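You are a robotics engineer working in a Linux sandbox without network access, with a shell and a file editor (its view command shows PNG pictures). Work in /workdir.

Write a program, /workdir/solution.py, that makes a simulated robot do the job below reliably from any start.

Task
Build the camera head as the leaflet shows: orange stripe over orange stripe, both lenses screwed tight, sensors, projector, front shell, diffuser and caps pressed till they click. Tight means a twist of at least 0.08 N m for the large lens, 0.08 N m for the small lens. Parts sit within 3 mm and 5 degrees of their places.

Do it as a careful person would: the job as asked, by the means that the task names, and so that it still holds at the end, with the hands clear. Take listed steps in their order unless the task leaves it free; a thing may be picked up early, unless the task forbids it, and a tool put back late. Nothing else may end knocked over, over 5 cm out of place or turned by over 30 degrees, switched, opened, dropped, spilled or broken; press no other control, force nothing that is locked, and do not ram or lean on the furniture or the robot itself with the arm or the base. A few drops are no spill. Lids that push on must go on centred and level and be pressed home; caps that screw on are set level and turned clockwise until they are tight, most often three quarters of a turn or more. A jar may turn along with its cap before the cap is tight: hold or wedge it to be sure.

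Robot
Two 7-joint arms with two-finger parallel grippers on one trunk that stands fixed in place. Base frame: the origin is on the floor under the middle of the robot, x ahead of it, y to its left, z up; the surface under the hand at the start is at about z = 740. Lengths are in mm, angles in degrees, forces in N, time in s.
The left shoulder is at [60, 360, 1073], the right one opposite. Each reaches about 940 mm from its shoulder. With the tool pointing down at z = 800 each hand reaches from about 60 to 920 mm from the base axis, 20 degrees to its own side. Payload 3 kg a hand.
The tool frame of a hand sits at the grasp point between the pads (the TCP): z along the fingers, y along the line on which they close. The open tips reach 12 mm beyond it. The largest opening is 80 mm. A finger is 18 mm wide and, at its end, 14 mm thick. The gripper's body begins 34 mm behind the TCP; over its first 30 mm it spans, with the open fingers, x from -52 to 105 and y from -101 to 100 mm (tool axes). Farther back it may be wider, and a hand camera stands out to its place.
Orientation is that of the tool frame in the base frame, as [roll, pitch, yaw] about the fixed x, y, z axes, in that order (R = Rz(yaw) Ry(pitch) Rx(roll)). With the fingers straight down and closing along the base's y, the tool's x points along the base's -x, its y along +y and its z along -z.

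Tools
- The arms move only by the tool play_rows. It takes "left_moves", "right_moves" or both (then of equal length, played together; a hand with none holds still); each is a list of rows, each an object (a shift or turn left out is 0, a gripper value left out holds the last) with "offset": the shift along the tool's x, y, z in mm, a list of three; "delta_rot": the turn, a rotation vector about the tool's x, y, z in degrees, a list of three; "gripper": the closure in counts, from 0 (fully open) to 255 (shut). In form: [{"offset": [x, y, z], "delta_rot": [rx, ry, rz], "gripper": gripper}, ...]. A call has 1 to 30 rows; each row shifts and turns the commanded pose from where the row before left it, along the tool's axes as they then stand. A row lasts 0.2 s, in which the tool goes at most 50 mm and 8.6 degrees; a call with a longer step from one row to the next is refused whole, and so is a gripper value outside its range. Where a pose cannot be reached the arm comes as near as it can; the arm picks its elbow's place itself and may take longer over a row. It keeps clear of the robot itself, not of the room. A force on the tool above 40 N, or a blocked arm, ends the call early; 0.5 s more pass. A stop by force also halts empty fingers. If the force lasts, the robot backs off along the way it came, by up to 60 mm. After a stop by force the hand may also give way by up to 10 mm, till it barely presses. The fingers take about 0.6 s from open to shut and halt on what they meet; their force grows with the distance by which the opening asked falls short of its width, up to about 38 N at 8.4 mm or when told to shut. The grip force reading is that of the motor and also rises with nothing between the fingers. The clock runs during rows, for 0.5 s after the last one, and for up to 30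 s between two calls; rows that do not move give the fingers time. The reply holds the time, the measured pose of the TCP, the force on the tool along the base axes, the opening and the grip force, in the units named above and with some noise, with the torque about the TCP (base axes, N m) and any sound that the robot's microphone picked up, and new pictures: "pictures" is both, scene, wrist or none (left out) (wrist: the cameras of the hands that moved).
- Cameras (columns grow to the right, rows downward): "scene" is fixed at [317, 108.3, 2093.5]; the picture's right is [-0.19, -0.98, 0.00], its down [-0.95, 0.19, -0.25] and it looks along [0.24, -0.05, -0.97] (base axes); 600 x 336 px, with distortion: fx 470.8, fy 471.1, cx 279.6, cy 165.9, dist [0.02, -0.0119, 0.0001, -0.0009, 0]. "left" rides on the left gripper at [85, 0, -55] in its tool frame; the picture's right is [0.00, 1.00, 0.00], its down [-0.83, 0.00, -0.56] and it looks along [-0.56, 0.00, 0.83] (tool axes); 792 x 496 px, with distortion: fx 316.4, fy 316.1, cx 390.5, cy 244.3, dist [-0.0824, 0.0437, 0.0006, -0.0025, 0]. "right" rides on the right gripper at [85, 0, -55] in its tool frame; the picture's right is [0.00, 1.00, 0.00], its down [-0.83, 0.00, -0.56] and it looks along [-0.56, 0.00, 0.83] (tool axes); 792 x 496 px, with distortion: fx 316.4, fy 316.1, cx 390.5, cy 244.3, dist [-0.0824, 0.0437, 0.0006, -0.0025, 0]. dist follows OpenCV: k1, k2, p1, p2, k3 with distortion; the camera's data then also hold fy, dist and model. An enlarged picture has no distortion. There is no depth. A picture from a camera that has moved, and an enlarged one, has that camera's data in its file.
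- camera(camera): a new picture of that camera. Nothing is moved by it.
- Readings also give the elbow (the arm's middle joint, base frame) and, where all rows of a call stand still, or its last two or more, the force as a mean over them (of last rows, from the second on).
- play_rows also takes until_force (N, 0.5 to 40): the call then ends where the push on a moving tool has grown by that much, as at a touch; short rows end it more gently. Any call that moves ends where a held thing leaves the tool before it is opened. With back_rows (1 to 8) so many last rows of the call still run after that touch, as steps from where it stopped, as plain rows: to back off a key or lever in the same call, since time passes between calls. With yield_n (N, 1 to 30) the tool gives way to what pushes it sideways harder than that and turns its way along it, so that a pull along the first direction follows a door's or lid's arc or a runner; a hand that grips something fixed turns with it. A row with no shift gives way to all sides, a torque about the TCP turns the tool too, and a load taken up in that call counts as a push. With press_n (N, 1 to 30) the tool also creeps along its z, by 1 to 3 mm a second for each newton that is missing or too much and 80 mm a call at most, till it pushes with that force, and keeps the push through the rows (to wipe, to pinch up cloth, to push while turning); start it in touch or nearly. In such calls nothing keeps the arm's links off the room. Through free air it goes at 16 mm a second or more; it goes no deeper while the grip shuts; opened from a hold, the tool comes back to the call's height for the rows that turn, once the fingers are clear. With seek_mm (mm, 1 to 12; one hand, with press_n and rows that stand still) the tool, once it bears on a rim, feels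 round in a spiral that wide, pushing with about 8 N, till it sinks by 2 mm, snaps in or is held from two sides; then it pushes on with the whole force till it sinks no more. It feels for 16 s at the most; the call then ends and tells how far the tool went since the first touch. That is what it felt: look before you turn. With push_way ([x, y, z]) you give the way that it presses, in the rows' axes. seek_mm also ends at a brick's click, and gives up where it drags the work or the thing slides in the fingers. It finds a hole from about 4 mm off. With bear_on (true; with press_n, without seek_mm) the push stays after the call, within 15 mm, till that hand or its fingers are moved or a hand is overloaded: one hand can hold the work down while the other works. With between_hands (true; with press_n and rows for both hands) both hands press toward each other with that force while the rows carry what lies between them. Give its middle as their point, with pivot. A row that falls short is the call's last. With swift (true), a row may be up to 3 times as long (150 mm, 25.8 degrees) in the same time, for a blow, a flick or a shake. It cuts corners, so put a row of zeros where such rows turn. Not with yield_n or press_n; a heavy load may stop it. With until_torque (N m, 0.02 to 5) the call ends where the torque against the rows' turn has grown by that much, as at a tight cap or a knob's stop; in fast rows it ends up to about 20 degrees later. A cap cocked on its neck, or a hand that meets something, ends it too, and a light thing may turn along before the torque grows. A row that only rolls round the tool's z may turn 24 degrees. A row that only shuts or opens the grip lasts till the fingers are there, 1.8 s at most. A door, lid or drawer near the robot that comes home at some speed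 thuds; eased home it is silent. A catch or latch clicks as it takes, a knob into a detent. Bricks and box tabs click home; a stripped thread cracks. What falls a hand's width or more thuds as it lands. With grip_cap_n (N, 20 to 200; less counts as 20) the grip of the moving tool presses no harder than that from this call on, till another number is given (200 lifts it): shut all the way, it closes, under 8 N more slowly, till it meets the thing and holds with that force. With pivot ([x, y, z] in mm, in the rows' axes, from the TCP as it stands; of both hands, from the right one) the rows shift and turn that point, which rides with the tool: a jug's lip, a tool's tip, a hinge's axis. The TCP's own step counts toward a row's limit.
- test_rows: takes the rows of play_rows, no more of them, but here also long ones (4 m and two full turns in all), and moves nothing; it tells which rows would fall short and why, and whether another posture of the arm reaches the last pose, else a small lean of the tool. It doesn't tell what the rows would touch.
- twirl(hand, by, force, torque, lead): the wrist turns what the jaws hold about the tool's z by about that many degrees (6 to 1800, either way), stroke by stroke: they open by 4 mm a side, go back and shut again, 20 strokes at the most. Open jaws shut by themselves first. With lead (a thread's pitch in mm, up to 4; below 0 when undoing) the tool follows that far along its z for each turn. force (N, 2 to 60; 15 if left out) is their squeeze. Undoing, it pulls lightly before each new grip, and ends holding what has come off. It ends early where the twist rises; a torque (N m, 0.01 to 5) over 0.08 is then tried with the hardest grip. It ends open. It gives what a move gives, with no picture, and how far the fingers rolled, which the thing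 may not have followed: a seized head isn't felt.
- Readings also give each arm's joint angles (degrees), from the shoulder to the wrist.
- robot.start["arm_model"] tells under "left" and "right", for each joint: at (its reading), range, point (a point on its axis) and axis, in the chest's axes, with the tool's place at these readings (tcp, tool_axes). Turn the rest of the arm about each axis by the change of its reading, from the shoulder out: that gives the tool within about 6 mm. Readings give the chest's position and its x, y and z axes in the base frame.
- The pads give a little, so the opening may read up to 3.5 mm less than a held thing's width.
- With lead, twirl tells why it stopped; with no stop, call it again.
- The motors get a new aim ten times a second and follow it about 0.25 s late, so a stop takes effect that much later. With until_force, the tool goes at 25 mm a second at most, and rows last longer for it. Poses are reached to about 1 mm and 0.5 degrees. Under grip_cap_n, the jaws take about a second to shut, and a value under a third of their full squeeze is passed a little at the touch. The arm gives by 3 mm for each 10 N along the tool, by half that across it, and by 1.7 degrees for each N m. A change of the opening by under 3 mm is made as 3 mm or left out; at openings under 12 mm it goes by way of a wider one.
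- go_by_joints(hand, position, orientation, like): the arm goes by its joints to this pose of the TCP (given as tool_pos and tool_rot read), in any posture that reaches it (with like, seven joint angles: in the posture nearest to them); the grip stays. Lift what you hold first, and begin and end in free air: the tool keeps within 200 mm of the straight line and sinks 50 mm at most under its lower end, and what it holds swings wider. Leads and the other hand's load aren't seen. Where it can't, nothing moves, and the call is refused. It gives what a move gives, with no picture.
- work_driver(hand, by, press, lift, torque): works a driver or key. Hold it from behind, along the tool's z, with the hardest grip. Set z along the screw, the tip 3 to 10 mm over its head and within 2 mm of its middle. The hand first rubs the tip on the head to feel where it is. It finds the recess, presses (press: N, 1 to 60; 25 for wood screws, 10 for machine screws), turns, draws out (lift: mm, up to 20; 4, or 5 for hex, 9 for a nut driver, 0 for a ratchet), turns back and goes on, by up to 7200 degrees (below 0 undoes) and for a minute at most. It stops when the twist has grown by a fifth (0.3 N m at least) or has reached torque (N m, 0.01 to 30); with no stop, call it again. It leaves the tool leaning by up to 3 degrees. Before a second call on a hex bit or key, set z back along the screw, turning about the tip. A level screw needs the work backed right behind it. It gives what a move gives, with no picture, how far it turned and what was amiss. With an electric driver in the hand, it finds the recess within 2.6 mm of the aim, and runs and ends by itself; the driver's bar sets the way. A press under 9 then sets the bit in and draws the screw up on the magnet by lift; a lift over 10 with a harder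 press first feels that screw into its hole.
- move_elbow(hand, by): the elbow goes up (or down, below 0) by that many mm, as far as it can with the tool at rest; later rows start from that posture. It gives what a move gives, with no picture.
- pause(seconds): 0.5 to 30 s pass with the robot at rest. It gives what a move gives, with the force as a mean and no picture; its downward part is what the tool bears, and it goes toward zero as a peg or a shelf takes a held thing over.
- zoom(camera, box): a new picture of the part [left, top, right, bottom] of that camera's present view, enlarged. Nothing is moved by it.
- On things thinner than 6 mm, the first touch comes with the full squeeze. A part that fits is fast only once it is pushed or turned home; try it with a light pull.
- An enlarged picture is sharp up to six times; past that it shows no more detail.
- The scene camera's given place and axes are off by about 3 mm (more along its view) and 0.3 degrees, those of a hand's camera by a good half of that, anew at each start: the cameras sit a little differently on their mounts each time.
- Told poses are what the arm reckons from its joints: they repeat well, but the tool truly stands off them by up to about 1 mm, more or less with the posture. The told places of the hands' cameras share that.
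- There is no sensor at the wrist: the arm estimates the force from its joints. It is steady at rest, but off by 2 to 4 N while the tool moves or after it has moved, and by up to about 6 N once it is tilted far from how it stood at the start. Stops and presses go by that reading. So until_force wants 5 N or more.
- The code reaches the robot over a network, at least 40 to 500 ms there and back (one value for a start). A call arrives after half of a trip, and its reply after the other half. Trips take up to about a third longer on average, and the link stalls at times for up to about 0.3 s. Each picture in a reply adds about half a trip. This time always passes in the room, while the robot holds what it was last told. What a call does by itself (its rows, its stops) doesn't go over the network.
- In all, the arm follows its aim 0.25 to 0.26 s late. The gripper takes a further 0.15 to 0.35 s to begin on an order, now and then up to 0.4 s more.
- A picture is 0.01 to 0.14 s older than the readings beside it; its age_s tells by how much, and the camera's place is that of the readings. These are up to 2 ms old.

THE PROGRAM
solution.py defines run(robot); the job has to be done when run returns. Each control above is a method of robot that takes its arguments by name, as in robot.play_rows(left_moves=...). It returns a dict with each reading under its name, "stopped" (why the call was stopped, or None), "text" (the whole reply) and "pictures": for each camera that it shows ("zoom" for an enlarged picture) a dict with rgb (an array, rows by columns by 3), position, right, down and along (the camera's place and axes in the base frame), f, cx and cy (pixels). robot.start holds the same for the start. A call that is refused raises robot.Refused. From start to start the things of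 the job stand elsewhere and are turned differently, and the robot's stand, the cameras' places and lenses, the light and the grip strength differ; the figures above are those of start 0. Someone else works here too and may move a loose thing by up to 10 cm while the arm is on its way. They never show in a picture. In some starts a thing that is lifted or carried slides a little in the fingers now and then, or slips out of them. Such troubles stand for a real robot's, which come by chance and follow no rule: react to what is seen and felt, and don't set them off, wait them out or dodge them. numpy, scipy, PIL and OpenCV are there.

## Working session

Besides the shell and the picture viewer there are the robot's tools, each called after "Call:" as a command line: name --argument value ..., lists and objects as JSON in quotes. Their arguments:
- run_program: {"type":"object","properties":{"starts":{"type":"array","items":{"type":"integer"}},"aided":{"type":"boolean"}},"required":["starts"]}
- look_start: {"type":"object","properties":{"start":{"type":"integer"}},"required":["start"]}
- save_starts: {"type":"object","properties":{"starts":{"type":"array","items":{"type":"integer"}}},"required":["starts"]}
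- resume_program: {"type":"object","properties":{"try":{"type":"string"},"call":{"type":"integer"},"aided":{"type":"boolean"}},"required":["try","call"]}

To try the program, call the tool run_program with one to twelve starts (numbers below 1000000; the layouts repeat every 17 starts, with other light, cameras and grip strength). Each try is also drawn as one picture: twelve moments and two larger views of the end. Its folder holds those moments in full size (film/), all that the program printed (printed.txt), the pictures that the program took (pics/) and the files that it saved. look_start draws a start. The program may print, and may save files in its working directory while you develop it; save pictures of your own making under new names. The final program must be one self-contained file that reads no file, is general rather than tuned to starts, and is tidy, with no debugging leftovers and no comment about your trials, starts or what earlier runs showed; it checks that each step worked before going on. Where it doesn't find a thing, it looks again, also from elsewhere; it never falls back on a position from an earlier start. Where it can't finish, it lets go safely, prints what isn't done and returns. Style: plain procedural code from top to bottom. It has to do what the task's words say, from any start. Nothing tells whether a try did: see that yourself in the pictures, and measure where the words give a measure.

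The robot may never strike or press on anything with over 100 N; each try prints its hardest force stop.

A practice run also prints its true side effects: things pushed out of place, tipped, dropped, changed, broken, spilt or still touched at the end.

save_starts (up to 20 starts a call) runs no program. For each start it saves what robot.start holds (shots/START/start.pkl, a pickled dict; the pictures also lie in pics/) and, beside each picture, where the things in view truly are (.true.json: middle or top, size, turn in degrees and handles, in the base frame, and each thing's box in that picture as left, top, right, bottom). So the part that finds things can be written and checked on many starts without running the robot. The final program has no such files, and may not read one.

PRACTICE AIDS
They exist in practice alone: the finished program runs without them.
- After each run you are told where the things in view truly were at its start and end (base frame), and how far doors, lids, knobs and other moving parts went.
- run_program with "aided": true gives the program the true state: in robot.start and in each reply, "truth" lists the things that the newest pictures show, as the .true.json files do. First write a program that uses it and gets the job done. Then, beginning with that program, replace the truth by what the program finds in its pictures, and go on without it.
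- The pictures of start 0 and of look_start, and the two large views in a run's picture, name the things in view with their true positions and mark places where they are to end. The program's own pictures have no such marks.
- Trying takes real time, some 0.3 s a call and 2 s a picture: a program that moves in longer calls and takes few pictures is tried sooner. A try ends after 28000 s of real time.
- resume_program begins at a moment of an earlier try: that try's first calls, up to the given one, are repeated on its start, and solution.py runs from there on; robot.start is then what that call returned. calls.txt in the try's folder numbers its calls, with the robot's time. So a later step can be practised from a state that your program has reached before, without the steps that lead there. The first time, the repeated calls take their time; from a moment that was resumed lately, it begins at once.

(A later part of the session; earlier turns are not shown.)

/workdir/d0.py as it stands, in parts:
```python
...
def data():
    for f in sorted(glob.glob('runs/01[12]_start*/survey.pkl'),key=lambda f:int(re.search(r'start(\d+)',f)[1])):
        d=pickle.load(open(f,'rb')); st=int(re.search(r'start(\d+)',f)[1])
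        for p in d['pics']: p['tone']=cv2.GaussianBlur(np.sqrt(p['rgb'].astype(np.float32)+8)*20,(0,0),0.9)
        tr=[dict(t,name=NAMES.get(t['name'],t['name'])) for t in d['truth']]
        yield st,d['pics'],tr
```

```bash
cd /workdir && cat tab.txt && cat dev.py d0.py d2.py mont.py && cat x_survey.py && ls runs
```

```text
--- start 0
[551.0, 268.4, 1017.8] [597.1, -255.9, 1012.3] [ 317.   108.3 2093.5] [-0.0, -0.1, 1072.8]
camera back shell      [718.0, 29.0, 753.0] [172.0, 54.0, 27.0] -7.0 0 [740.0, 767.0] slr
copper heat block      [474.0, -2.0, 746.0] [30.0, 26.0, 12.0] 94.0 0 [740.0, 752.0] slr
circuit board          [750.0, 194.0, 747.0] [125.0, 36.0, 15.0] 8.0 0 [740.0, 755.0] slr
end bumper             [541.0, -41.0, 762.0] [16.0, 50.0, 44.0] 106.0 0 [740.0, 784.0] slr
end bumper             [564.0, 168.0, 762.0] [16.0, 50.0, 44.0] -131.0 0 [740.0, 784.0] slr
depth sensor           [720.0, 133.0, 749.0] [24.0, 24.0, 18.0] -90.0 0 [740.0, 758.0] slr
dot projector          [791.0, 265.0, 749.0] [24.0, 24.0, 18.0] 62.0 0 [740.0, 758.0] slr
colour sensor          [661.0, 256.0, 749.0] [24.0, 24.0, 18.0] 67.0 0 [740.0, 758.0] slr
camera front shell     [584.0, -250.0, 758.0] [153.0, 54.0, 36.0] -91.0 0 [740.0, 776.0] slr
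large lens             [632.0, -64.0, 758.0] [30.0, 30.0, 36.0] -105.0 0 [740.0, 776.0] slr
large lens cap         [795.0, -126.0, 746.0] [36.0, 36.0, 12.0] -75.0 0 [740.0, 752.0] slr
small lens             [734.0, -182.0, 752.0] [24.0, 24.0, 30.0] 104.0 90 [740.0, 764.0] slr
small lens cap         [791.0, -242.0, 746.0] [30.0, 30.0, 12.0] 155.0 0 [740.0, 752.0] slr
projector diffuser     [731.0, -232.0, 747.0] [18.0, 18.0, 15.0] -118.0 0 [740.0, 755.0] slr
--- start 1
[453.7, 278.4, 1076.7] [565.2, -233.3, 995.9] [-156.1 1161.3 1800.7] [0.0, -0.1, 1073.1]
camera back shell      [610.0, 49.0, 753.0] [172.0, 54.0, 27.0] 5.0 0 [740.0, 767.0] slr
copper heat block      [649.0, 180.0, 746.0] [30.0, 26.0, 12.0] 25.0 0 [740.0, 752.0] slr
circuit board          [426.0, 288.0, 747.0] [125.0, 36.0, 15.0] -111.0 0 [740.0, 755.0] slr
end bumper             [732.0, 208.0, 762.0] [16.0, 50.0, 44.0] 143.0 0 [740.0, 784.0] slr
end bumper             [832.0, 350.0, 762.0] [16.0, 50.0, 44.0] 54.0 0 [740.0, 784.0] slr
depth sensor           [753.0, 56.0, 749.0] [24.0, 24.0, 18.0] 150.0 0 [740.0, 758.0] slr
dot projector          [671.0, 241.0, 749.0] [24.0, 24.0, 18.0] 38.0 0 [740.0, 758.0] slr
colour sensor          [627.0, 338.0, 749.0] [24.0, 24.0, 18.0] 142.0 0 [740.0, 758.0] slr
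camera front shell     [523.0, -162.0, 758.0] [153.0, 54.0, 36.0] -82.0 0 [740.0, 776.0] slr
large lens             [730.0, -1.0, 758.0] [30.0, 30.0, 36.0] -91.0 0 [740.0, 776.0] slr
large lens cap         [653.0, -36.0, 746.0] [36.0, 36.0, 12.0] -98.0 0 [740.0, 752.0] slr
small lens             [683.0, -188.0, 755.0] [24.0, 24.0, 30.0] -65.0 0 [740.0, 770.0] slr
small lens cap         [750.0, -160.0, 746.0] [30.0, 30.0, 12.0] -99.0 0 [740.0, 752.0] slr
projector diffuser     [736.0, -227.0, 747.0] [18.0, 18.0, 15.0] -81.0 0 [740.0, 755.0] slr
--- start 2
[612.2, 191.4, 1022.5] [452.4, -288.1, 1014.2] [ 393.4 -552.9 1583.6] [0.0, 0.2, 1073.1]
camera back shell      [696.0, -39.0, 753.0] [172.0, 54.0, 27.0] 88.0 0 [740.0, 767.0] slr
copper heat block      [874.0, 241.0, 746.0] [30.0, 26.0, 12.0] -64.0 0 [740.0, 752.0] slr
circuit board          [610.0, 172.0, 747.0] [125.0, 36.0, 15.0] 3.0 0 [740.0, 755.0] slr
end bumper             [766.0, -13.0, 762.0] [16.0, 50.0, 44.0] -37.0 0 [740.0, 784.0] slr
end bumper             [564.0, -51.0, 762.0] [16.0, 50.0, 44.0] 93.0 0 [740.0, 784.0] slr
depth sensor           [743.0, 183.0, 749.0] [24.0, 24.0, 18.0] -125.0 0 [740.0, 758.0] slr
dot projector          [727.0, 93.0, 749.0] [24.0, 24.0, 18.0] -117.0 0 [740.0, 758.0] slr
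colour sensor          [766.0, 237.0, 749.0] [24.0, 24.0, 18.0] 111.0 0 [740.0, 758.0] slr
camera front shell     [496.0, -268.0, 758.0] [153.0, 54.0, 36.0] -82.0 0 [740.0, 776.0] slr
large lens             [610.0, -200.0, 758.0] [30.0, 30.0, 36.0] -62.0 0 [740.0, 776.0] slr
large lens cap         [740.0, -203.0, 746.0] [36.0, 36.0, 12.0] -112.0 0 [740.0, 752.0] slr
small lens             [679.0, -288.0, 755.0] [24.0, 24.0, 30.0] -51.0 0 [740.0, 770.0] slr
small lens cap         [797.0, -271.0, 746.0] [30.0, 30.0, 12.0] -110.0 0 [740.0, 752.0] slr
projector diffuser     [818.0, -202.0, 747.0] [18.0, 18.0, 15.0] -120.0 0 [740.0, 755.0] slr
--- start 3
[479.6, 71.1, 994.2] [489.0, -370.1, 978.2] [ 230.6 -239.7 1730.2] [0.2, -0.2, 1072.9]
camera back shell      [541.0, -86.0, 753.0] [172.0, 54.0, 27.0] -12.0 0 [740.0, 767.0] slr
copper heat block      [734.0, -70.0, 746.0] [30.0, 26.0, 12.0] 154.0 0 [740.0, 752.0] slr
circuit board          [561.0, 58.0, 747.0] [125.0, 36.0, 15.0] 130.0 0 [740.0, 755.0] slr
end bumper             [505.0, -221.0, 762.0] [16.0, 50.0, 44.0] 72.0 0 [740.0, 784.0] slr
end bumper             [528.0, 181.0, 762.0] [16.0, 50.0, 44.0] 59.0 0 [740.0, 784.0] slr
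depth sensor           [685.0, -8.0, 749.0] [24.0, 24.0, 18.0] -178.0 0 [740.0, 758.0] slr
dot projector          [698.0, 161.0, 749.0] [24.0, 24.0, 18.0] -119.0 0 [740.0, 758.0] slr
colour sensor          [754.0, 239.0, 749.0] [24.0, 24.0, 18.0] -20.0 0 [740.0, 758.0] slr
camera front shell     [505.0, -356.0, 758.0] [153.0, 54.0, 36.0] -63.0 0 [740.0, 776.0] slr
large lens             [582.0, -211.0, 758.0] [30.0, 30.0, 36.0] -102.0 0 [740.0, 776.0] slr
large lens cap         [744.0, -220.0, 746.0] [36.0, 36.0, 12.0] -57.0 0 [740.0, 752.0] slr
small lens             [683.0, -297.0, 755.0] [24.0, 24.0, 30.0] -107.0 0 [740.0, 770.0] slr
small lens cap         [812.0, -336.0, 746.0] [30.0, 30.0, 12.0] 171.0 0 [740.0, 752.0] slr
projector diffuser     [743.0, -277.0, 747.0] [18.0, 18.0, 15.0] 78.0 0 [740.0, 755.0] slr
--- start 4
[408.7, 41.4, 1080.7] [463.4, -282.5, 1038.1] [ 380.4 -848.  1349.4] [0.2, -0.1, 1073.1]
camera back shell      [616.0, -166.0, 753.0] [172.0, 54.0, 27.0] -98.0 0 [740.0, 767.0] slr
copper heat block      [534.0, -159.0, 746.0] [30.0, 26.0, 12.0] -109.0 0 [740.0, 752.0] slr
circuit board          [504.0, 164.0, 747.0] [125.0, 36.0, 15.0] -171.0 0 [740.0, 755.0] slr
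end bumper             [769.0, -200.0, 762.0] [16.0, 50.0, 44.0] -60.0 0 [740.0, 784.0] slr
end bumper             [650.0, 290.0, 762.0] [16.0, 50.0, 44.0] -120.0 0 [740.0, 784.0] slr
depth sensor           [792.0, 58.0, 749.0] [24.0, 24.0, 18.0] -83.0 0 [740.0, 758.0] slr
dot projector          [848.0, 95.0, 749.0] [24.0, 24.0, 18.0] 141.0 0 [740.0, 758.0] slr
colour sensor          [838.0, 193.0, 749.0] [24.0, 24.0, 18.0] -109.0 0 [740.0, 758.0] slr
camera front shell     [567.0, -442.0, 758.0] [153.0, 54.0, 36.0] -89.0 0 [740.0, 776.0] slr
large lens             [705.0, -212.0, 758.0] [30.0, 30.0, 36.0] -103.0 0 [740.0, 776.0] slr
large lens cap         [767.0, -292.0, 746.0] [36.0, 36.0, 12.0] -89.0 0 [740.0, 752.0] slr
small lens             [544.0, -305.0, 755.0] [24.0, 24.0, 30.0] -108.0 0 [740.0, 770.0] slr
small lens cap         [626.0, -314.0, 746.0] [30.0, 30.0, 12.0] -64.0 0 [740.0, 752.0] slr
projector diffuser     [682.0, -279.0, 747.0] [18.0, 18.0, 15.0] -5.0 0 [740.0, 755.0] slr
--- start 5
[524.5, 207.4, 1059.6] [469.0, -250.7, 987.0] [ 366.8 -734.2 1398.8] [0.1, -0.0, 1072.9]
camera back shell      [635.0, -113.0, 753.0] [172.0, 54.0, 27.0] -102.0 0 [740.0, 767.0] slr
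copper heat block      [696.0, 13.0, 746.0] [30.0, 26.0, 12.0] 97.0 0 [740.0, 752.0] slr
circuit board          [377.0, 101.0, 747.0] [125.0, 36.0, 15.0] -82.0 0 [740.0, 755.0] slr
end bumper             [634.0, 123.0, 762.0] [16.0, 50.0, 44.0] 90.0 0 [740.0, 784.0] slr
end bumper             [529.0, -110.0, 762.0] [16.0, 50.0, 44.0] -41.0 0 [740.0, 784.0] slr
depth sensor           [618.0, 57.0, 749.0] [24.0, 24.0, 18.0] 62.0 0 [740.0, 758.0] slr
dot projector          [620.0, 183.0, 749.0] [24.0, 24.0, 18.0] -108.0 0 [740.0, 758.0] slr
colour sensor          [754.0, 255.0, 749.0] [24.0, 24.0, 18.0] -54.0 0 [740.0, 758.0] slr
camera front shell     [509.0, -267.0, 758.0] [153.0, 54.0, 36.0] -78.0 0 [740.0, 776.0] slr
large lens             [649.0, -246.0, 758.0] [30.0, 30.0, 36.0] -99.0 0 [740.0, 776.0] slr
large lens cap         [718.0, -254.0, 746.0] [36.0, 36.0, 12.0] 70.0 0 [740.0, 752.0] slr
small lens             [639.0, -328.0, 752.0] [24.0, 24.0, 30.0] -9.0 90 [740.0, 764.0] slr
small lens cap         [703.0, -309.0, 746.0] [30.0, 30.0, 12.0] -92.0 0 [740.0, 752.0] slr
projector diffuser     [681.0, -388.0, 747.0] [18.0, 18.0, 15.0] -119.0 0 [740.0, 755.0] slr
--- start 6
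[648.7, 181.5, 1058.8] [625.5, -276.7, 1035.5] [ 206.9 -771.3 1112.2] [0.0, 0.2, 1073.2]
camera back shell      [680.0, -83.0, 753.0] [172.0, 54.0, 27.0] -93.0 0 [740.0, 767.0] slr
copper heat block      [718.0, 94.0, 746.0] [30.0, 26.0, 12.0] 114.0 0 [740.0, 752.0] slr
circuit board          [521.0, 11.0, 747.0] [125.0, 36.0, 15.0] -29.0 0 [740.0, 755.0] slr
end bumper             [600.0, 201.0, 762.0] [16.0, 50.0, 44.0] -166.0 0 [740.0, 784.0] slr
end bumper             [668.0, 244.0, 762.0] [16.0, 50.0, 44.0] 131.0 0 [740.0, 784.0] slr
depth sensor           [754.0, -29.0, 749.0] [24.0, 24.0, 18.0] -65.0 0 [740.0, 758.0] slr
dot projector          [769.0, 197.0, 749.0] [24.0, 24.0, 18.0] -51.0 0 [740.0, 758.0] slr
colour sensor          [743.0, 249.0, 749.0] [24.0, 24.0, 18.0] 6.0 0 [740.0, 758.0] slr
camera front shell     [603.0, -297.0, 758.0] [153.0, 54.0, 36.0] -119.0 0 [740.0, 776.0] slr
large lens             [806.0, -106.0, 758.0] [30.0, 30.0, 36.0] -66.0 0 [740.0, 776.0] slr
large lens cap         [802.0, -222.0, 746.0] [36.0, 36.0, 12.0] 103.0 0 [740.0, 752.0] slr
small lens             [740.0, -225.0, 755.0] [24.0, 24.0, 30.0] -82.0 0 [740.0, 770.0] slr
small lens cap         [769.0, -292.0, 746.0] [30.0, 30.0, 12.0] -89.0 0 [740.0, 752.0] slr
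projector diffuser     [704.0, -317.0, 747.0] [18.0, 18.0, 15.0] -78.0 0 [740.0, 755.0] slr
leaflet                [974.0, 20.0, 873.0] [420.0, 193.0, 265.0] -96.0 0 [740.0, 1005.0] slr
--- start 7
[526.1, 143.1, 1005.0] [562.6, -243.6, 1086.8] [  130.1 -1016.   1506. ] [-0.1, -0.0, 1073.1]
camera back shell      [609.0, -130.0, 753.0] [172.0, 54.0, 27.0] -66.0 0 [740.0, 767.0] slr
copper heat block      [666.0, 56.0, 746.0] [30.0, 26.0, 12.0] -99.0 0 [740.0, 752.0] slr
circuit board          [453.0, 214.0, 747.0] [125.0, 36.0, 15.0] 29.0 0 [740.0, 755.0] slr
end bumper             [668.0, 177.0, 762.0] [16.0, 50.0, 44.0] 4.0 0 [740.0, 784.0] slr
end bumper             [606.0, 325.0, 762.0] [16.0, 50.0, 44.0] -108.0 0 [740.0, 784.0] slr
depth sensor           [763.0, -57.0, 749.0] [24.0, 24.0, 18.0] -11.0 0 [740.0, 758.0] slr
dot projector          [860.0, 82.0, 749.0] [24.0, 24.0, 18.0] 48.0 0 [740.0, 758.0] slr
colour sensor          [821.0, 235.0, 749.0] [24.0, 24.0, 18.0] -81.0 0 [740.0, 758.0] slr
camera front shell     [575.0, -341.0, 758.0] [153.0, 54.0, 36.0] -98.0 0 [740.0, 776.0] slr
large lens             [731.0, -199.0, 758.0] [30.0, 30.0, 36.0] -53.0 0 [740.0, 776.0] slr
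large lens cap         [777.0, -116.0, 746.0] [36.0, 36.0, 12.0] -80.0 0 [740.0, 752.0] slr
small lens             [678.0, -301.0, 755.0] [24.0, 24.0, 30.0] -74.0 0 [740.0, 770.0] slr
small lens cap         [749.0, -259.0, 746.0] [30.0, 30.0, 12.0] -120.0 0 [740.0, 752.0] slr
projector diffuser     [743.0, -406.0, 747.0] [18.0, 18.0, 15.0] -17.0 0 [740.0, 755.0] slr
--- start 8
[516.1, 168.3, 998.0] [494.6, -188.4, 1080.9] [ 113.2 -792.1 1660.8] [0.0, -0.0, 1073.0]
camera back shell      [596.0, 39.0, 753.0] [172.0, 54.0, 27.0] 40.0 0 [740.0, 767.0] slr
copper heat block      [382.0, 126.0, 746.0] [30.0, 26.0, 12.0] -35.0 0 [740.0, 752.0] slr
circuit board          [576.0, 203.0, 747.0] [125.0, 36.0, 15.0] 41.0 0 [740.0, 755.0] slr
end bumper             [750.0, -97.0, 762.0] [16.0, 50.0, 44.0] -63.0 0 [740.0, 784.0] slr
end bumper             [608.0, 312.0, 762.0] [16.0, 50.0, 44.0] -77.0 0 [740.0, 784.0] slr
depth sensor           [750.0, 54.0, 749.0] [24.0, 24.0, 18.0] -116.0 0 [740.0, 758.0] slr
dot projector          [692.0, 193.0, 749.0] [24.0, 24.0, 18.0] -56.0 0 [740.0, 758.0] slr
colour sensor          [729.0, 320.0, 749.0] [24.0, 24.0, 18.0] -105.0 0 [740.0, 758.0] slr
camera front shell     [475.0, -236.0, 758.0] [153.0, 54.0, 36.0] -71.0 0 [740.0, 776.0] slr
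large lens             [587.0, -89.0, 758.0] [30.0, 30.0, 36.0] -100.0 0 [740.0, 776.0] slr
large lens cap         [694.0, -162.0, 746.0] [36.0, 36.0, 12.0] -90.0 0 [740.0, 752.0] slr
small lens             [645.0, -169.0, 755.0] [24.0, 24.0, 30.0] -99.0 0 [740.0, 770.0] slr
small lens cap         [714.0, -215.0, 746.0] [30.0, 30.0, 12.0] -158.0 0 [740.0, 752.0] slr
projector diffuser     [565.0, -261.0, 747.0] [18.0, 18.0, 15.0] -119.0 0 [740.0, 755.0] slr
--- start 9
[543.2, 214.1, 1081.6] [512.7, -155.8, 992.9] [ 347.3  704.  1449.5] [0.0, -0.1, 1073.2]
camera back shell      [619.0, -57.0, 753.0] [172.0, 54.0, 27.0] 83.0 0 [740.0, 767.0] slr
copper heat block      [698.0, 52.0, 746.0] [30.0, 26.0, 12.0] -152.0 0 [740.0, 752.0] slr
circuit board          [643.0, 417.0, 747.0] [125.0, 36.0, 15.0] 12.0 0 [740.0, 755.0] slr
end bumper             [757.0, 352.0, 762.0] [16.0, 50.0, 44.0] -118.0 0 [740.0, 784.0] slr
end bumper             [591.0, 65.0, 762.0] [16.0, 50.0, 44.0] -81.0 0 [740.0, 784.0] slr
depth sensor           [703.0, 115.0, 749.0] [24.0, 24.0, 18.0] 129.0 0 [740.0, 758.0] slr
dot projector          [843.0, 236.0, 749.0] [24.0, 24.0, 18.0] -44.0 0 [740.0, 758.0] slr
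colour sensor          [893.0, 366.0, 749.0] [24.0, 24.0, 18.0] -62.0 0 [740.0, 758.0] slr
camera front shell     [490.0, -180.0, 758.0] [153.0, 54.0, 36.0] -108.0 0 [740.0, 776.0] slr
large lens             [733.0, -39.0, 758.0] [30.0, 30.0, 36.0] -74.0 0 [740.0, 776.0] slr
large lens cap         [747.0, -113.0, 746.0] [36.0, 36.0, 12.0] 39.0 0 [740.0, 752.0] slr
small lens             [649.0, -216.0, 752.0] [24.0, 24.0, 30.0] 139.0 90 [740.0, 764.0] slr
small lens cap         [819.0, -131.0, 746.0] [30.0, 30.0, 12.0] -63.0 0 [740.0, 752.0] slr
projector diffuser     [623.0, -263.0, 747.0] [18.0, 18.0, 15.0] -127.0 0 [740.0, 755.0] slr
--- start 10
[650.2, 238.2, 1066.4] [650.3, -181.9, 1067.6] [ 204.5  725.7 1452.9] [-0.1, 0.0, 1072.9]
camera back shell      [662.0, 61.0, 753.0] [172.0, 54.0, 27.0] -96.0 0 [740.0, 767.0] slr
copper heat block      [659.0, 473.0, 746.0] [30.0, 26.0, 12.0] 110.0 0 [740.0, 752.0] slr
circuit board          [477.0, 219.0, 747.0] [125.0, 36.0, 15.0] -28.0 0 [740.0, 755.0] slr
end bumper             [577.0, 142.0, 762.0] [16.0, 50.0, 44.0] 32.0 0 [740.0, 784.0] slr
end bumper             [426.0, 124.0, 762.0] [16.0, 50.0, 44.0] -128.0 0 [740.0, 784.0] slr
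depth sensor           [738.0, 113.0, 749.0] [24.0, 24.0, 18.0] -164.0 0 [740.0, 758.0] slr
dot projector          [756.0, 224.0, 749.0] [24.0, 24.0, 18.0] 56.0 0 [740.0, 758.0] slr
colour sensor          [752.0, 368.0, 749.0] [24.0, 24.0, 18.0] -69.0 0 [740.0, 758.0] slr
camera front shell     [502.0, -102.0, 758.0] [153.0, 54.0, 36.0] -58.0 0 [740.0, 776.0] slr
large lens             [598.0, -115.0, 758.0] [30.0, 30.0, 36.0] -83.0 0 [740.0, 776.0] slr
large lens cap         [750.0, 15.0, 746.0] [36.0, 36.0, 12.0] -53.0 0 [740.0, 752.0] slr
small lens             [625.0, -63.0, 752.0] [24.0, 24.0, 30.0] 7.0 90 [740.0, 764.0] slr
small lens cap         [773.0, -205.0, 746.0] [30.0, 30.0, 12.0] -53.0 0 [740.0, 752.0] slr
projector diffuser     [596.0, -240.0, 747.0] [18.0, 18.0, 15.0] 164.0 0 [740.0, 755.0] slr
leaflet                [927.0, -35.0, 873.0] [420.0, 193.0, 265.0] -87.0 0 [740.0, 1005.0] slr
--- start 11
[492.1, 195.2, 983.6] [544.7, -331.2, 1037.5] [ 446.9  -89.5 1781.7] [-0.0, 0.1, 1072.9]
camera back shell      [662.0, -123.0, 753.0] [172.0, 54.0, 27.0] -94.0 0 [740.0, 767.0] slr
copper heat block      [482.0, -176.0, 746.0] [30.0, 26.0, 12.0] 3.0 0 [740.0, 752.0] slr
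circuit board          [787.0, -120.0, 747.0] [125.0, 36.0, 15.0] 115.0 0 [740.0, 755.0] slr
end bumper             [569.0, 140.0, 762.0] [16.0, 50.0, 44.0] -152.0 0 [740.0, 784.0] slr
end bumper             [482.0, -108.0, 762.0] [16.0, 50.0, 44.0] 30.0 0 [740.0, 784.0] slr
depth sensor           [734.0, 109.0, 749.0] [24.0, 24.0, 18.0] -23.0 0 [740.0, 758.0] slr
dot projector          [820.0, 165.0, 749.0] [24.0, 24.0, 18.0] -85.0 0 [740.0, 758.0] slr
colour sensor          [720.0, 251.0, 749.0] [24.0, 24.0, 18.0] -138.0 0 [740.0, 758.0] slr
camera front shell     [492.0, -331.0, 758.0] [153.0, 54.0, 36.0] -114.0 0 [740.0, 776.0] slr
large lens             [730.0, -235.0, 758.0] [30.0, 30.0, 36.0] -178.0 0 [740.0, 776.0] slr
large lens cap         [806.0, -226.0, 746.0] [36.0, 36.0, 12.0] -73.0 0 [740.0, 752.0] slr
small lens             [583.0, -266.0, 755.0] [24.0, 24.0, 30.0] -91.0 0 [740.0, 770.0] slr
small lens cap         [819.0, -316.0, 746.0] [30.0, 30.0, 12.0] -121.0 0 [740.0, 752.0] slr
projector diffuser     [800.0, -393.0, 747.0] [18.0, 18.0, 15.0] -56.0 0 [740.0, 755.0] slr
--- start 12
[523.0, 104.7, 1074.5] [557.1, -387.3, 1065.8] [ 487.9  714.1 1192.7] [0.1, 0.0, 1073.0]
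camera back shell      [665.0, -155.0, 753.0] [172.0, 54.0, 27.0] -106.0 0 [740.0, 767.0] slr
copper heat block      [553.0, 101.0, 746.0] [30.0, 26.0, 12.0] -7.0 0 [740.0, 752.0] slr
circuit board          [461.0, 185.0, 747.0] [125.0, 36.0, 15.0] 119.0 0 [740.0, 755.0] slr
end bumper             [544.0, -94.0, 762.0] [16.0, 50.0, 44.0] 8.0 0 [740.0, 784.0] slr
end bumper             [470.0, -77.0, 762.0] [16.0, 50.0, 44.0] 28.0 0 [740.0, 784.0] slr
depth sensor           [742.0, -23.0, 749.0] [24.0, 24.0, 18.0] -1.0 0 [740.0, 758.0] slr
dot projector          [615.0, 88.0, 749.0] [24.0, 24.0, 18.0] 158.0 0 [740.0, 758.0] slr
colour sensor          [756.0, 196.0, 749.0] [24.0, 24.0, 18.0] -21.0 0 [740.0, 758.0] slr
camera front shell     [598.0, -448.0, 758.0] [153.0, 54.0, 36.0] -92.0 0 [740.0, 776.0] slr
large lens             [546.0, -273.0, 758.0] [30.0, 30.0, 36.0] 35.0 0 [740.0, 776.0] slr
large lens cap         [666.0, -290.0, 746.0] [36.0, 36.0, 12.0] 23.0 0 [740.0, 752.0] slr
small lens             [564.0, -339.0, 755.0] [24.0, 24.0, 30.0] -79.0 0 [740.0, 770.0] slr
small lens cap         [715.0, -378.0, 746.0] [30.0, 30.0, 12.0] 114.0 0 [740.0, 752.0] slr
projector diffuser     [656.0, -360.0, 747.0] [18.0, 18.0, 15.0] -66.0 0 [740.0, 755.0] slr
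leaflet                [911.0, -239.0, 873.0] [420.0, 193.0, 265.0] -101.0 0 [740.0, 1005.0] slr
--- start 13
[406.5, 56.1, 1054.9] [488.4, -301.8, 1076.9] [ 504.1  517.  1552. ] [-0.2, -0.1, 1073.0]
camera back shell      [588.0, -137.0, 753.0] [172.0, 54.0, 27.0] -123.0 0 [740.0, 767.0] slr
copper heat block      [468.0, -113.0, 746.0] [30.0, 26.0, 12.0] 167.0 0 [740.0, 752.0] slr
circuit board          [659.0, 97.0, 747.0] [125.0, 36.0, 15.0] -54.0 0 [740.0, 755.0] slr
end bumper             [618.0, 214.0, 762.0] [16.0, 50.0, 44.0] 136.0 0 [740.0, 784.0] slr
end bumper             [519.0, 161.0, 762.0] [16.0, 50.0, 44.0] 44.0 0 [740.0, 784.0] slr
depth sensor           [751.0, -52.0, 749.0] [24.0, 24.0, 18.0] 88.0 0 [740.0, 758.0] slr
dot projector          [688.0, -7.0, 749.0] [24.0, 24.0, 18.0] 4.0 0 [740.0, 758.0] slr
colour sensor          [833.0, 102.0, 749.0] [24.0, 24.0, 18.0] -47.0 0 [740.0, 758.0] slr
camera front shell     [488.0, -342.0, 758.0] [153.0, 54.0, 36.0] -91.0 0 [740.0, 776.0] slr
large lens             [716.0, -250.0, 758.0] [30.0, 30.0, 36.0] -91.0 0 [740.0, 776.0] slr
large lens cap         [684.0, -306.0, 746.0] [36.0, 36.0, 12.0] -97.0 0 [740.0, 752.0] slr
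small lens             [625.0, -360.0, 755.0] [24.0, 24.0, 30.0] -79.0 0 [740.0, 770.0] slr
small lens cap         [754.0, -360.0, 746.0] [30.0, 30.0, 12.0] -104.0 0 [740.0, 752.0] slr
projector diffuser     [583.0, -342.0, 747.0] [18.0, 18.0, 15.0] -82.0 0 [740.0, 755.0] slr
--- start 14
[635.8, 179.9, 1020.5] [503.8, -292.4, 1061.4] [ 415.2  -40.4 1720.3] [-0.0, -0.1, 1072.9]
camera back shell      [655.0, -22.0, 753.0] [172.0, 54.0, 27.0] 84.0 0 [740.0, 767.0] slr
copper heat block      [616.0, 119.0, 746.0] [30.0, 26.0, 12.0] 60.0 0 [740.0, 752.0] slr
circuit board          [520.0, -196.0, 747.0] [125.0, 36.0, 15.0] 108.0 0 [740.0, 755.0] slr
end bumper             [691.0, -210.0, 762.0] [16.0, 50.0, 44.0] -166.0 0 [740.0, 784.0] slr
end bumper             [495.0, 24.0, 762.0] [16.0, 50.0, 44.0] -146.0 0 [740.0, 784.0] slr
depth sensor           [760.0, 38.0, 749.0] [24.0, 24.0, 18.0] -65.0 0 [740.0, 758.0] slr
dot projector          [683.0, 110.0, 749.0] [24.0, 24.0, 18.0] -101.0 0 [740.0, 758.0] slr
colour sensor          [614.0, 201.0, 749.0] [24.0, 24.0, 18.0] 79.0 0 [740.0, 758.0] slr
camera front shell     [507.0, -375.0, 758.0] [153.0, 54.0, 36.0] -121.0 0 [740.0, 776.0] slr
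large lens             [600.0, -191.0, 758.0] [30.0, 30.0, 36.0] -112.0 0 [740.0, 776.0] slr
large lens cap         [752.0, -217.0, 746.0] [36.0, 36.0, 12.0] -69.0 0 [740.0, 752.0] slr
small lens             [620.0, -262.0, 755.0] [24.0, 24.0, 30.0] -58.0 0 [740.0, 770.0] slr
small lens cap         [783.0, -349.0, 746.0] [30.0, 30.0, 12.0] -73.0 0 [740.0, 752.0] slr
projector diffuser     [599.0, -384.0, 747.0] [18.0, 18.0, 15.0] 54.0 0 [740.0, 755.0] slr
leaflet                [926.0, -44.0, 873.0] [420.0, 193.0, 265.0] -96.0 0 [740.0, 1005.0] slr
--- start 15
[565.3, 207.2, 1039.6] [563.6, -214.5, 1043.6] [ 193.2 -940.4 1512.5] [-0.1, 0.0, 1072.8]
camera back shell      [593.0, -28.0, 753.0] [172.0, 54.0, 27.0] -86.0 0 [740.0, 767.0] slr
copper heat block      [422.0, 153.0, 746.0] [30.0, 26.0, 12.0] -37.0 0 [740.0, 752.0] slr
circuit board          [597.0, 364.0, 747.0] [125.0, 36.0, 15.0] 3.0 0 [740.0, 755.0] slr
end bumper             [595.0, 132.0, 762.0] [16.0, 50.0, 44.0] 133.0 0 [740.0, 784.0] slr
end bumper             [730.0, 4.0, 762.0] [16.0, 50.0, 44.0] -156.0 0 [740.0, 784.0] slr
depth sensor           [695.0, 88.0, 749.0] [24.0, 24.0, 18.0] -61.0 0 [740.0, 758.0] slr
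dot projector          [621.0, 206.0, 749.0] [24.0, 24.0, 18.0] -22.0 0 [740.0, 758.0] slr
colour sensor          [725.0, 148.0, 749.0] [24.0, 24.0, 18.0] -65.0 0 [740.0, 758.0] slr
camera front shell     [540.0, -258.0, 758.0] [153.0, 54.0, 36.0] -85.0 0 [740.0, 776.0] slr
large lens             [749.0, -100.0, 758.0] [30.0, 30.0, 36.0] -53.0 0 [740.0, 776.0] slr
large lens cap         [663.0, -161.0, 746.0] [36.0, 36.0, 12.0] -29.0 0 [740.0, 752.0] slr
small lens             [690.0, -289.0, 755.0] [24.0, 24.0, 30.0] -101.0 0 [740.0, 770.0] slr
small lens cap         [777.0, -198.0, 746.0] [30.0, 30.0, 12.0] 30.0 0 [740.0, 752.0] slr
projector diffuser     [643.0, -286.0, 747.0] [18.0, 18.0, 15.0] -108.0 0 [740.0, 755.0] slr
--- start 16
[504.3, 230.9, 980.1] [603.0, -278.3, 1082.5] [ -47.4 -801.4 1495.8] [-0.1, 0.0, 1072.9]
camera back shell      [686.0, -34.0, 753.0] [172.0, 54.0, 27.0] -179.0 0 [740.0, 767.0] slr
copper heat block      [602.0, 314.0, 746.0] [30.0, 26.0, 12.0] -161.0 0 [740.0, 752.0] slr
circuit board          [584.0, 122.0, 747.0] [125.0, 36.0, 15.0] -23.0 0 [740.0, 755.0] slr
end bumper             [664.0, 238.0, 762.0] [16.0, 50.0, 44.0] -114.0 0 [740.0, 784.0] slr
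end bumper             [661.0, 309.0, 762.0] [16.0, 50.0, 44.0] 167.0 0 [740.0, 784.0] slr
depth sensor           [779.0, 116.0, 749.0] [24.0, 24.0, 18.0] -62.0 0 [740.0, 758.0] slr
dot projector          [831.0, 145.0, 749.0] [24.0, 24.0, 18.0] -109.0 0 [740.0, 758.0] slr
colour sensor          [749.0, 365.0, 749.0] [24.0, 24.0, 18.0] -98.0 0 [740.0, 758.0] slr
camera front shell     [492.0, -162.0, 758.0] [153.0, 54.0, 36.0] -123.0 0 [740.0, 776.0] slr
large lens             [658.0, -104.0, 758.0] [30.0, 30.0, 36.0] -93.0 0 [740.0, 776.0] slr
large lens cap         [765.0, -152.0, 746.0] [36.0, 36.0, 12.0] -13.0 0 [740.0, 752.0] slr
small lens             [665.0, -245.0, 755.0] [24.0, 24.0, 30.0] -53.0 0 [740.0, 770.0] slr
small lens cap         [763.0, -252.0, 746.0] [30.0, 30.0, 12.0] -80.0 0 [740.0, 752.0] slr
projector diffuser     [688.0, -341.0, 747.0] [18.0, 18.0, 15.0] -75.0 0 [740.0, 755.0] slr
# offline helpers on top of src a..c
import json,cv2,numpy as np
from PIL import Image
for f in ('a_geometry','b_models','c_fit','c_see'): exec(open(f'/workdir/src/{f}.py').read())
def load(path):
    j=json.load(open(path+'.json')); rgb=np.array(Image.open(path+'.png').convert('RGB'))
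    T=frame(j['position']); T[:3,:3]=Rotation.from_matrix(np.stack([j['right'],j['down'],j['along']],1)).as_matrix()
    tone=cv2.GaussianBlur(np.sqrt(rgb.astype(np.float32)+8)*20,(0,0),0.9)
    return dict(rgb=rgb,tone=tone,f=j['f'],cx=j['cx'],cy=j['cy'],T=T)
def overlay(pic,model,T,covers=(),sc=2,gain=1.0):
    im=cv2.resize(np.clip(pic['rgb']*gain,0,255).astype(np.uint8),None,fx=sc,fy=sc,interpolation=cv2.INTER_CUBIC)
    uv=visible_edges(pic,model,T,list(covers),T)[0]
    for u,v in uv: cv2.circle(im,(int((u+.5)*sc*16-8),int((v+.5)*sc*16-8)),20,(255,255,0),-1,cv2.LINE_AA,4)
    return im
from dev import *
import glob,pickle,re
exec(open('src/d_motion.py').read())
np.set_printoptions(suppress=True,linewidth=170)
NAMES={'camera back shell':'back shell','copper heat block':'heat block','camera front shell':'front shell','large lens cap':'large cap','small lens cap':'small cap','projector diffuser':'diffuser'}
def data():
    for f in sorted(glob.glob('runs/01[12]_start*/survey.pkl'),key=lambda f:int(re.search(r'start(\d+)',f)[1])):
        d=pickle.load(open(f,'rb')); st=int(re.search(r'start(\d+)',f)[1])
        for p in d['pics']: p['tone']=cv2.GaussianBlur(np.sqrt(p['rgb'].astype(np.float32)+8)*20,(0,0),0.9)
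        tr=[dict(t,name=NAMES.get(t['name'],t['name'])) for t in d['truth']]
        yield st,d['pics'],tr
from d0 import *
import time,sys
t0=time.time(); rows=[]; vis=[]
for st,pics,tr in data():
    seen={i:[] for i,t in enumerate(tr) if t['name'] in PARTS or t['name']=='end bumper'}
    for k,p in enumerate(pics):
        for f in sightings(p,740.0):
            sc,name,T,io,m=f[0]; c=apply(T,(0,0,PARTS[name]['size'][2]/2))
            i=min(seen,key=lambda i:norm(c[:2]-tr[i]['centre'][:2])); t=tr[i]; d=norm(c[:2]-t['centre'][:2])
            ok=(t['name']==name or 'bumper' in name and 'bumper' in t['name']) and d<9 and (lean_of(T)>45)==(t['name']=='small lens' and t['centre'][2]<753)
            per=180 if 'bumper' in name else PARTS[name]['turn']
            dy=wrap(yaw_of(T)-t['yaw'],per) if per else 0
            ok&=abs(dy)<8
            second=f[1][0] if len(f)>1 else 0
            if ok: seen[i].append(sc); rows.append((name,io,m,d,abs(dy),sc-second))
            elif sc>.4: print('WRONG',st,k,name,t['name'],'d',round(d),'dy',round(dy),[(g[1],round(g[3],2),round(float(g[4]),2)) for g in f[:3]])
    for i,v in seen.items():
        if len(v)<1 or max(v)<.65: print('weak',st,tr[i]['name'],np.round(v,2))
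for n in PARTS:
    a=np.array([r[1:] for r in rows if r[0]==n])
    if len(a): print(f'{n:14}',len(a),'iou',np.percentile(a[:,0],[0,10,50]).round(2),'m',np.percentile(a[:,1],[0,10,50]).round(2),'d',a[:,2].max().round(1),'yaw',a[:,3].max().round(1),'margin',np.percentile(a[:,4],[0,10,50]).round(2))
print(time.time()-t0)
import sys,glob
from PIL import Image
# mont.py cols scale rot files...
cols=int(sys.argv[1]); sc=float(sys.argv[2]); rot=int(sys.argv[3]); f=sys.argv[4:]
ims=[Image.open(x).convert('RGB').rotate(rot) for x in f]
w=int(max(i.width for i in ims)*sc); h=int(max(i.height for i in ims)*sc)
W=Image.new('RGB',(w*cols,h*((len(f)+cols-1)//cols)))
for i,x in enumerate(ims): W.paste(x.resize((int(x.width*sc),int(x.height*sc)),Image.LANCZOS),((i%cols)*w,(i//cols)*h))
W.save('pics/a.png'); print(W.size)
import pickle
def run(robot):
    S.update(robot=robot, reply=robot.start, at={}, held=None, table=740.0)
    S['aim'] = {hand: measured(hand) for hand in HANDS}
    S['mount'] = {hand: MOUNT for hand in HANDS}
    S['told mount'] = {hand: inv(measured(hand)) @ told_camera(robot.start['pictures'][hand]) for hand in HANDS}
    out = []
    for hand in HANDS:
        s = SIDE[hand]
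        for x, y in ((690, 200), (550, 330), (400, 200)):
            T = tool_pose((x + 72, y * s, 1000), 0, 12)
            ok = go(hand, T, gap=0)
            p = snap(hand)
            p.pop('tone')
            out.append(dict(p, hand=hand, ok=ok))
        park(hand)
    pickle.dump({'pics': out, 'truth': robot.start['truth']}, open('survey.pkl', 'wb'))
002_start0
003_start0
004_start0
005_start0
007_start17
008_start0
009_start2
010_start8
011_start0
011_start1
011_start2
011_start3
012_start10
012_start11
012_start12
012_start13
012_start14
012_start15
012_start16
012_start4
012_start5
012_start6
012_start7
012_start9
013_start8
014_start8
```

View /workdir/start0/pics/000_scene.png

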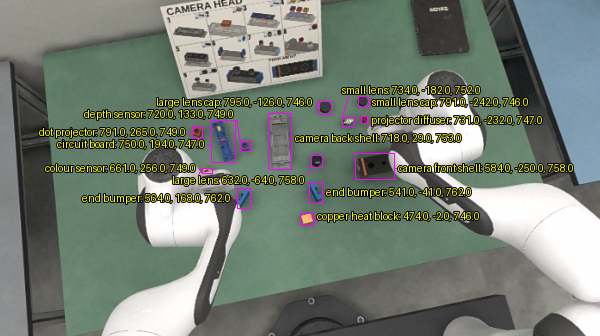

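```bash
cd /workdir && cat > d4.py <<'E'
from d0 import *
import sys
want=int(sys.argv[1])
for st,pics,tr in data():
    if st==want:
        ims=[cv2.resize(p['rgb'][::-1,::-1],None,fx=.72,fy=.72,interpolation=cv2.INTER_AREA) for p in pics]
        Image.fromarray(np.vstack([np.hstack([ims[i],ims[i+3]]) for i in range(3)])).save('pics/a.png')
E
python3 d4.py 12; python3 d2.py 2>&1 | tail -50
```

```text
weak 0 small lens [0.62 0.51]
WRONG 4 3 small cap large lens d 3 dy 0 [('small cap', 0.97, 0.86), ('large lens', 0.86, 0.73), ('large cap', 0.7, 0.56)]
weak 4 back shell []
weak 4 end bumper [0.64]
WRONG 5 3 small cap large lens d 4 dy 0 [('small cap', 0.97, 0.62), ('large lens', 0.81, 0.71), ('large cap', 0.72, 0.67)]
weak 5 back shell []
weak 5 small lens [0.59 0.6  0.5 ]
WRONG 7 3 small cap large lens d 6 dy 0 [('small cap', 0.95, 0.82), ('large lens', 0.86, 0.77), ('large cap', 0.73, 0.56)]
weak 10 small lens [0.38 0.52 0.6  0.42]
WRONG 11 3 small cap large lens d 3 dy 0 [('small cap', 0.98, 0.85), ('large lens', 0.81, 0.73), ('large cap', 0.71, 0.45)]
WRONG 12 4 small cap large lens d 4 dy 0 [('small cap', 0.97, 0.64), ('large lens', 0.81, 0.6), ('large cap', 0.72, 0.55)]
WRONG 12 5 back shell front shell d 41 dy 1 [('back shell', 0.76, 0.58), ('front shell', 0.64, 0.42)]
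weak 12 back shell []
WRONG 13 3 small cap large lens d 8 dy 0 [('small cap', 0.97, 0.89), ('large lens', 0.81, 0.72), ('large cap', 0.72, 0.6)]
WRONG 15 3 small cap large lens d 7 dy 0 [('small cap', 0.86, 0.96), ('large lens', 0.82, 0.89), ('large cap', 0.79, 0.64)]
WRONG 16 4 front shell back shell d 30 dy 0 [('front shell', 0.81, 0.57), ('back shell', 0.66, 0.62)]
weak 16 end bumper [0.57 0.62]
weak 16 large lens [0.52 0.65]
back shell     24 iou [0.94 0.94 0.97] m [0.81 0.83 0.9 ] d 6.1 yaw 0.8 margin [0.31 0.33 0.42]
heat block     46 iou [0.73 0.88 0.92] m [0.79 0.86 0.92] d 4.2 yaw 1.8 margin [0.62 0.78 0.85]
circuit board  30 iou [0.9  0.91 0.94] m [0.74 0.81 0.89] d 4.1 yaw 0.9 margin [0.72 0.79 0.83]
depth sensor   52 iou [0.85 0.89 0.93] m [0.75 0.91 0.96] d 5.0 yaw 2.3 margin [0.67 0.83 0.89]
colour sensor  33 iou [0.8  0.83 0.87] m [0.8  0.89 0.95] d 4.5 yaw 2.4 margin [0.69 0.76 0.82]
dot projector  40 iou [0.79 0.83 0.88] m [0.89 0.92 0.98] d 5.2 yaw 3.9 margin [0.72 0.81 0.86]
front shell    23 iou [0.88 0.9  0.93] m [0.73 0.78 0.9 ] d 3.7 yaw 1.0 margin [0.35 0.41 0.52]
first bumper   63 iou [0.84 0.89 0.94] m [0.64 0.73 0.93] d 4.2 yaw 1.0 margin [0.57 0.67 0.87]
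large lens     29 iou [0.81 0.86 0.88] m [0.6  0.83 0.93] d 7.1 yaw 0.0 margin [0.03 0.06 0.31]
small lens     36 iou [0.73 0.77 0.94] m [0.48 0.67 0.83] d 7.5 yaw 0.0 margin [0.04 0.19 0.41]
diffuser       35 iou [0.79 0.82 0.85] m [0.72 0.86 0.95] d 5.1 yaw 0.0 margin [0.63 0.72 0.8 ]
large cap      38 iou [0.79 0.82 0.85] m [0.95 0.96 0.99] d 4.5 yaw 0.0 margin [0.21 0.25 0.34]
small cap      31 iou [0.73 0.76 0.82] m [0.92 0.96 0.98] d 4.5 yaw 0.0 margin [0.31 0.47 0.75]
20.634849548339844
```

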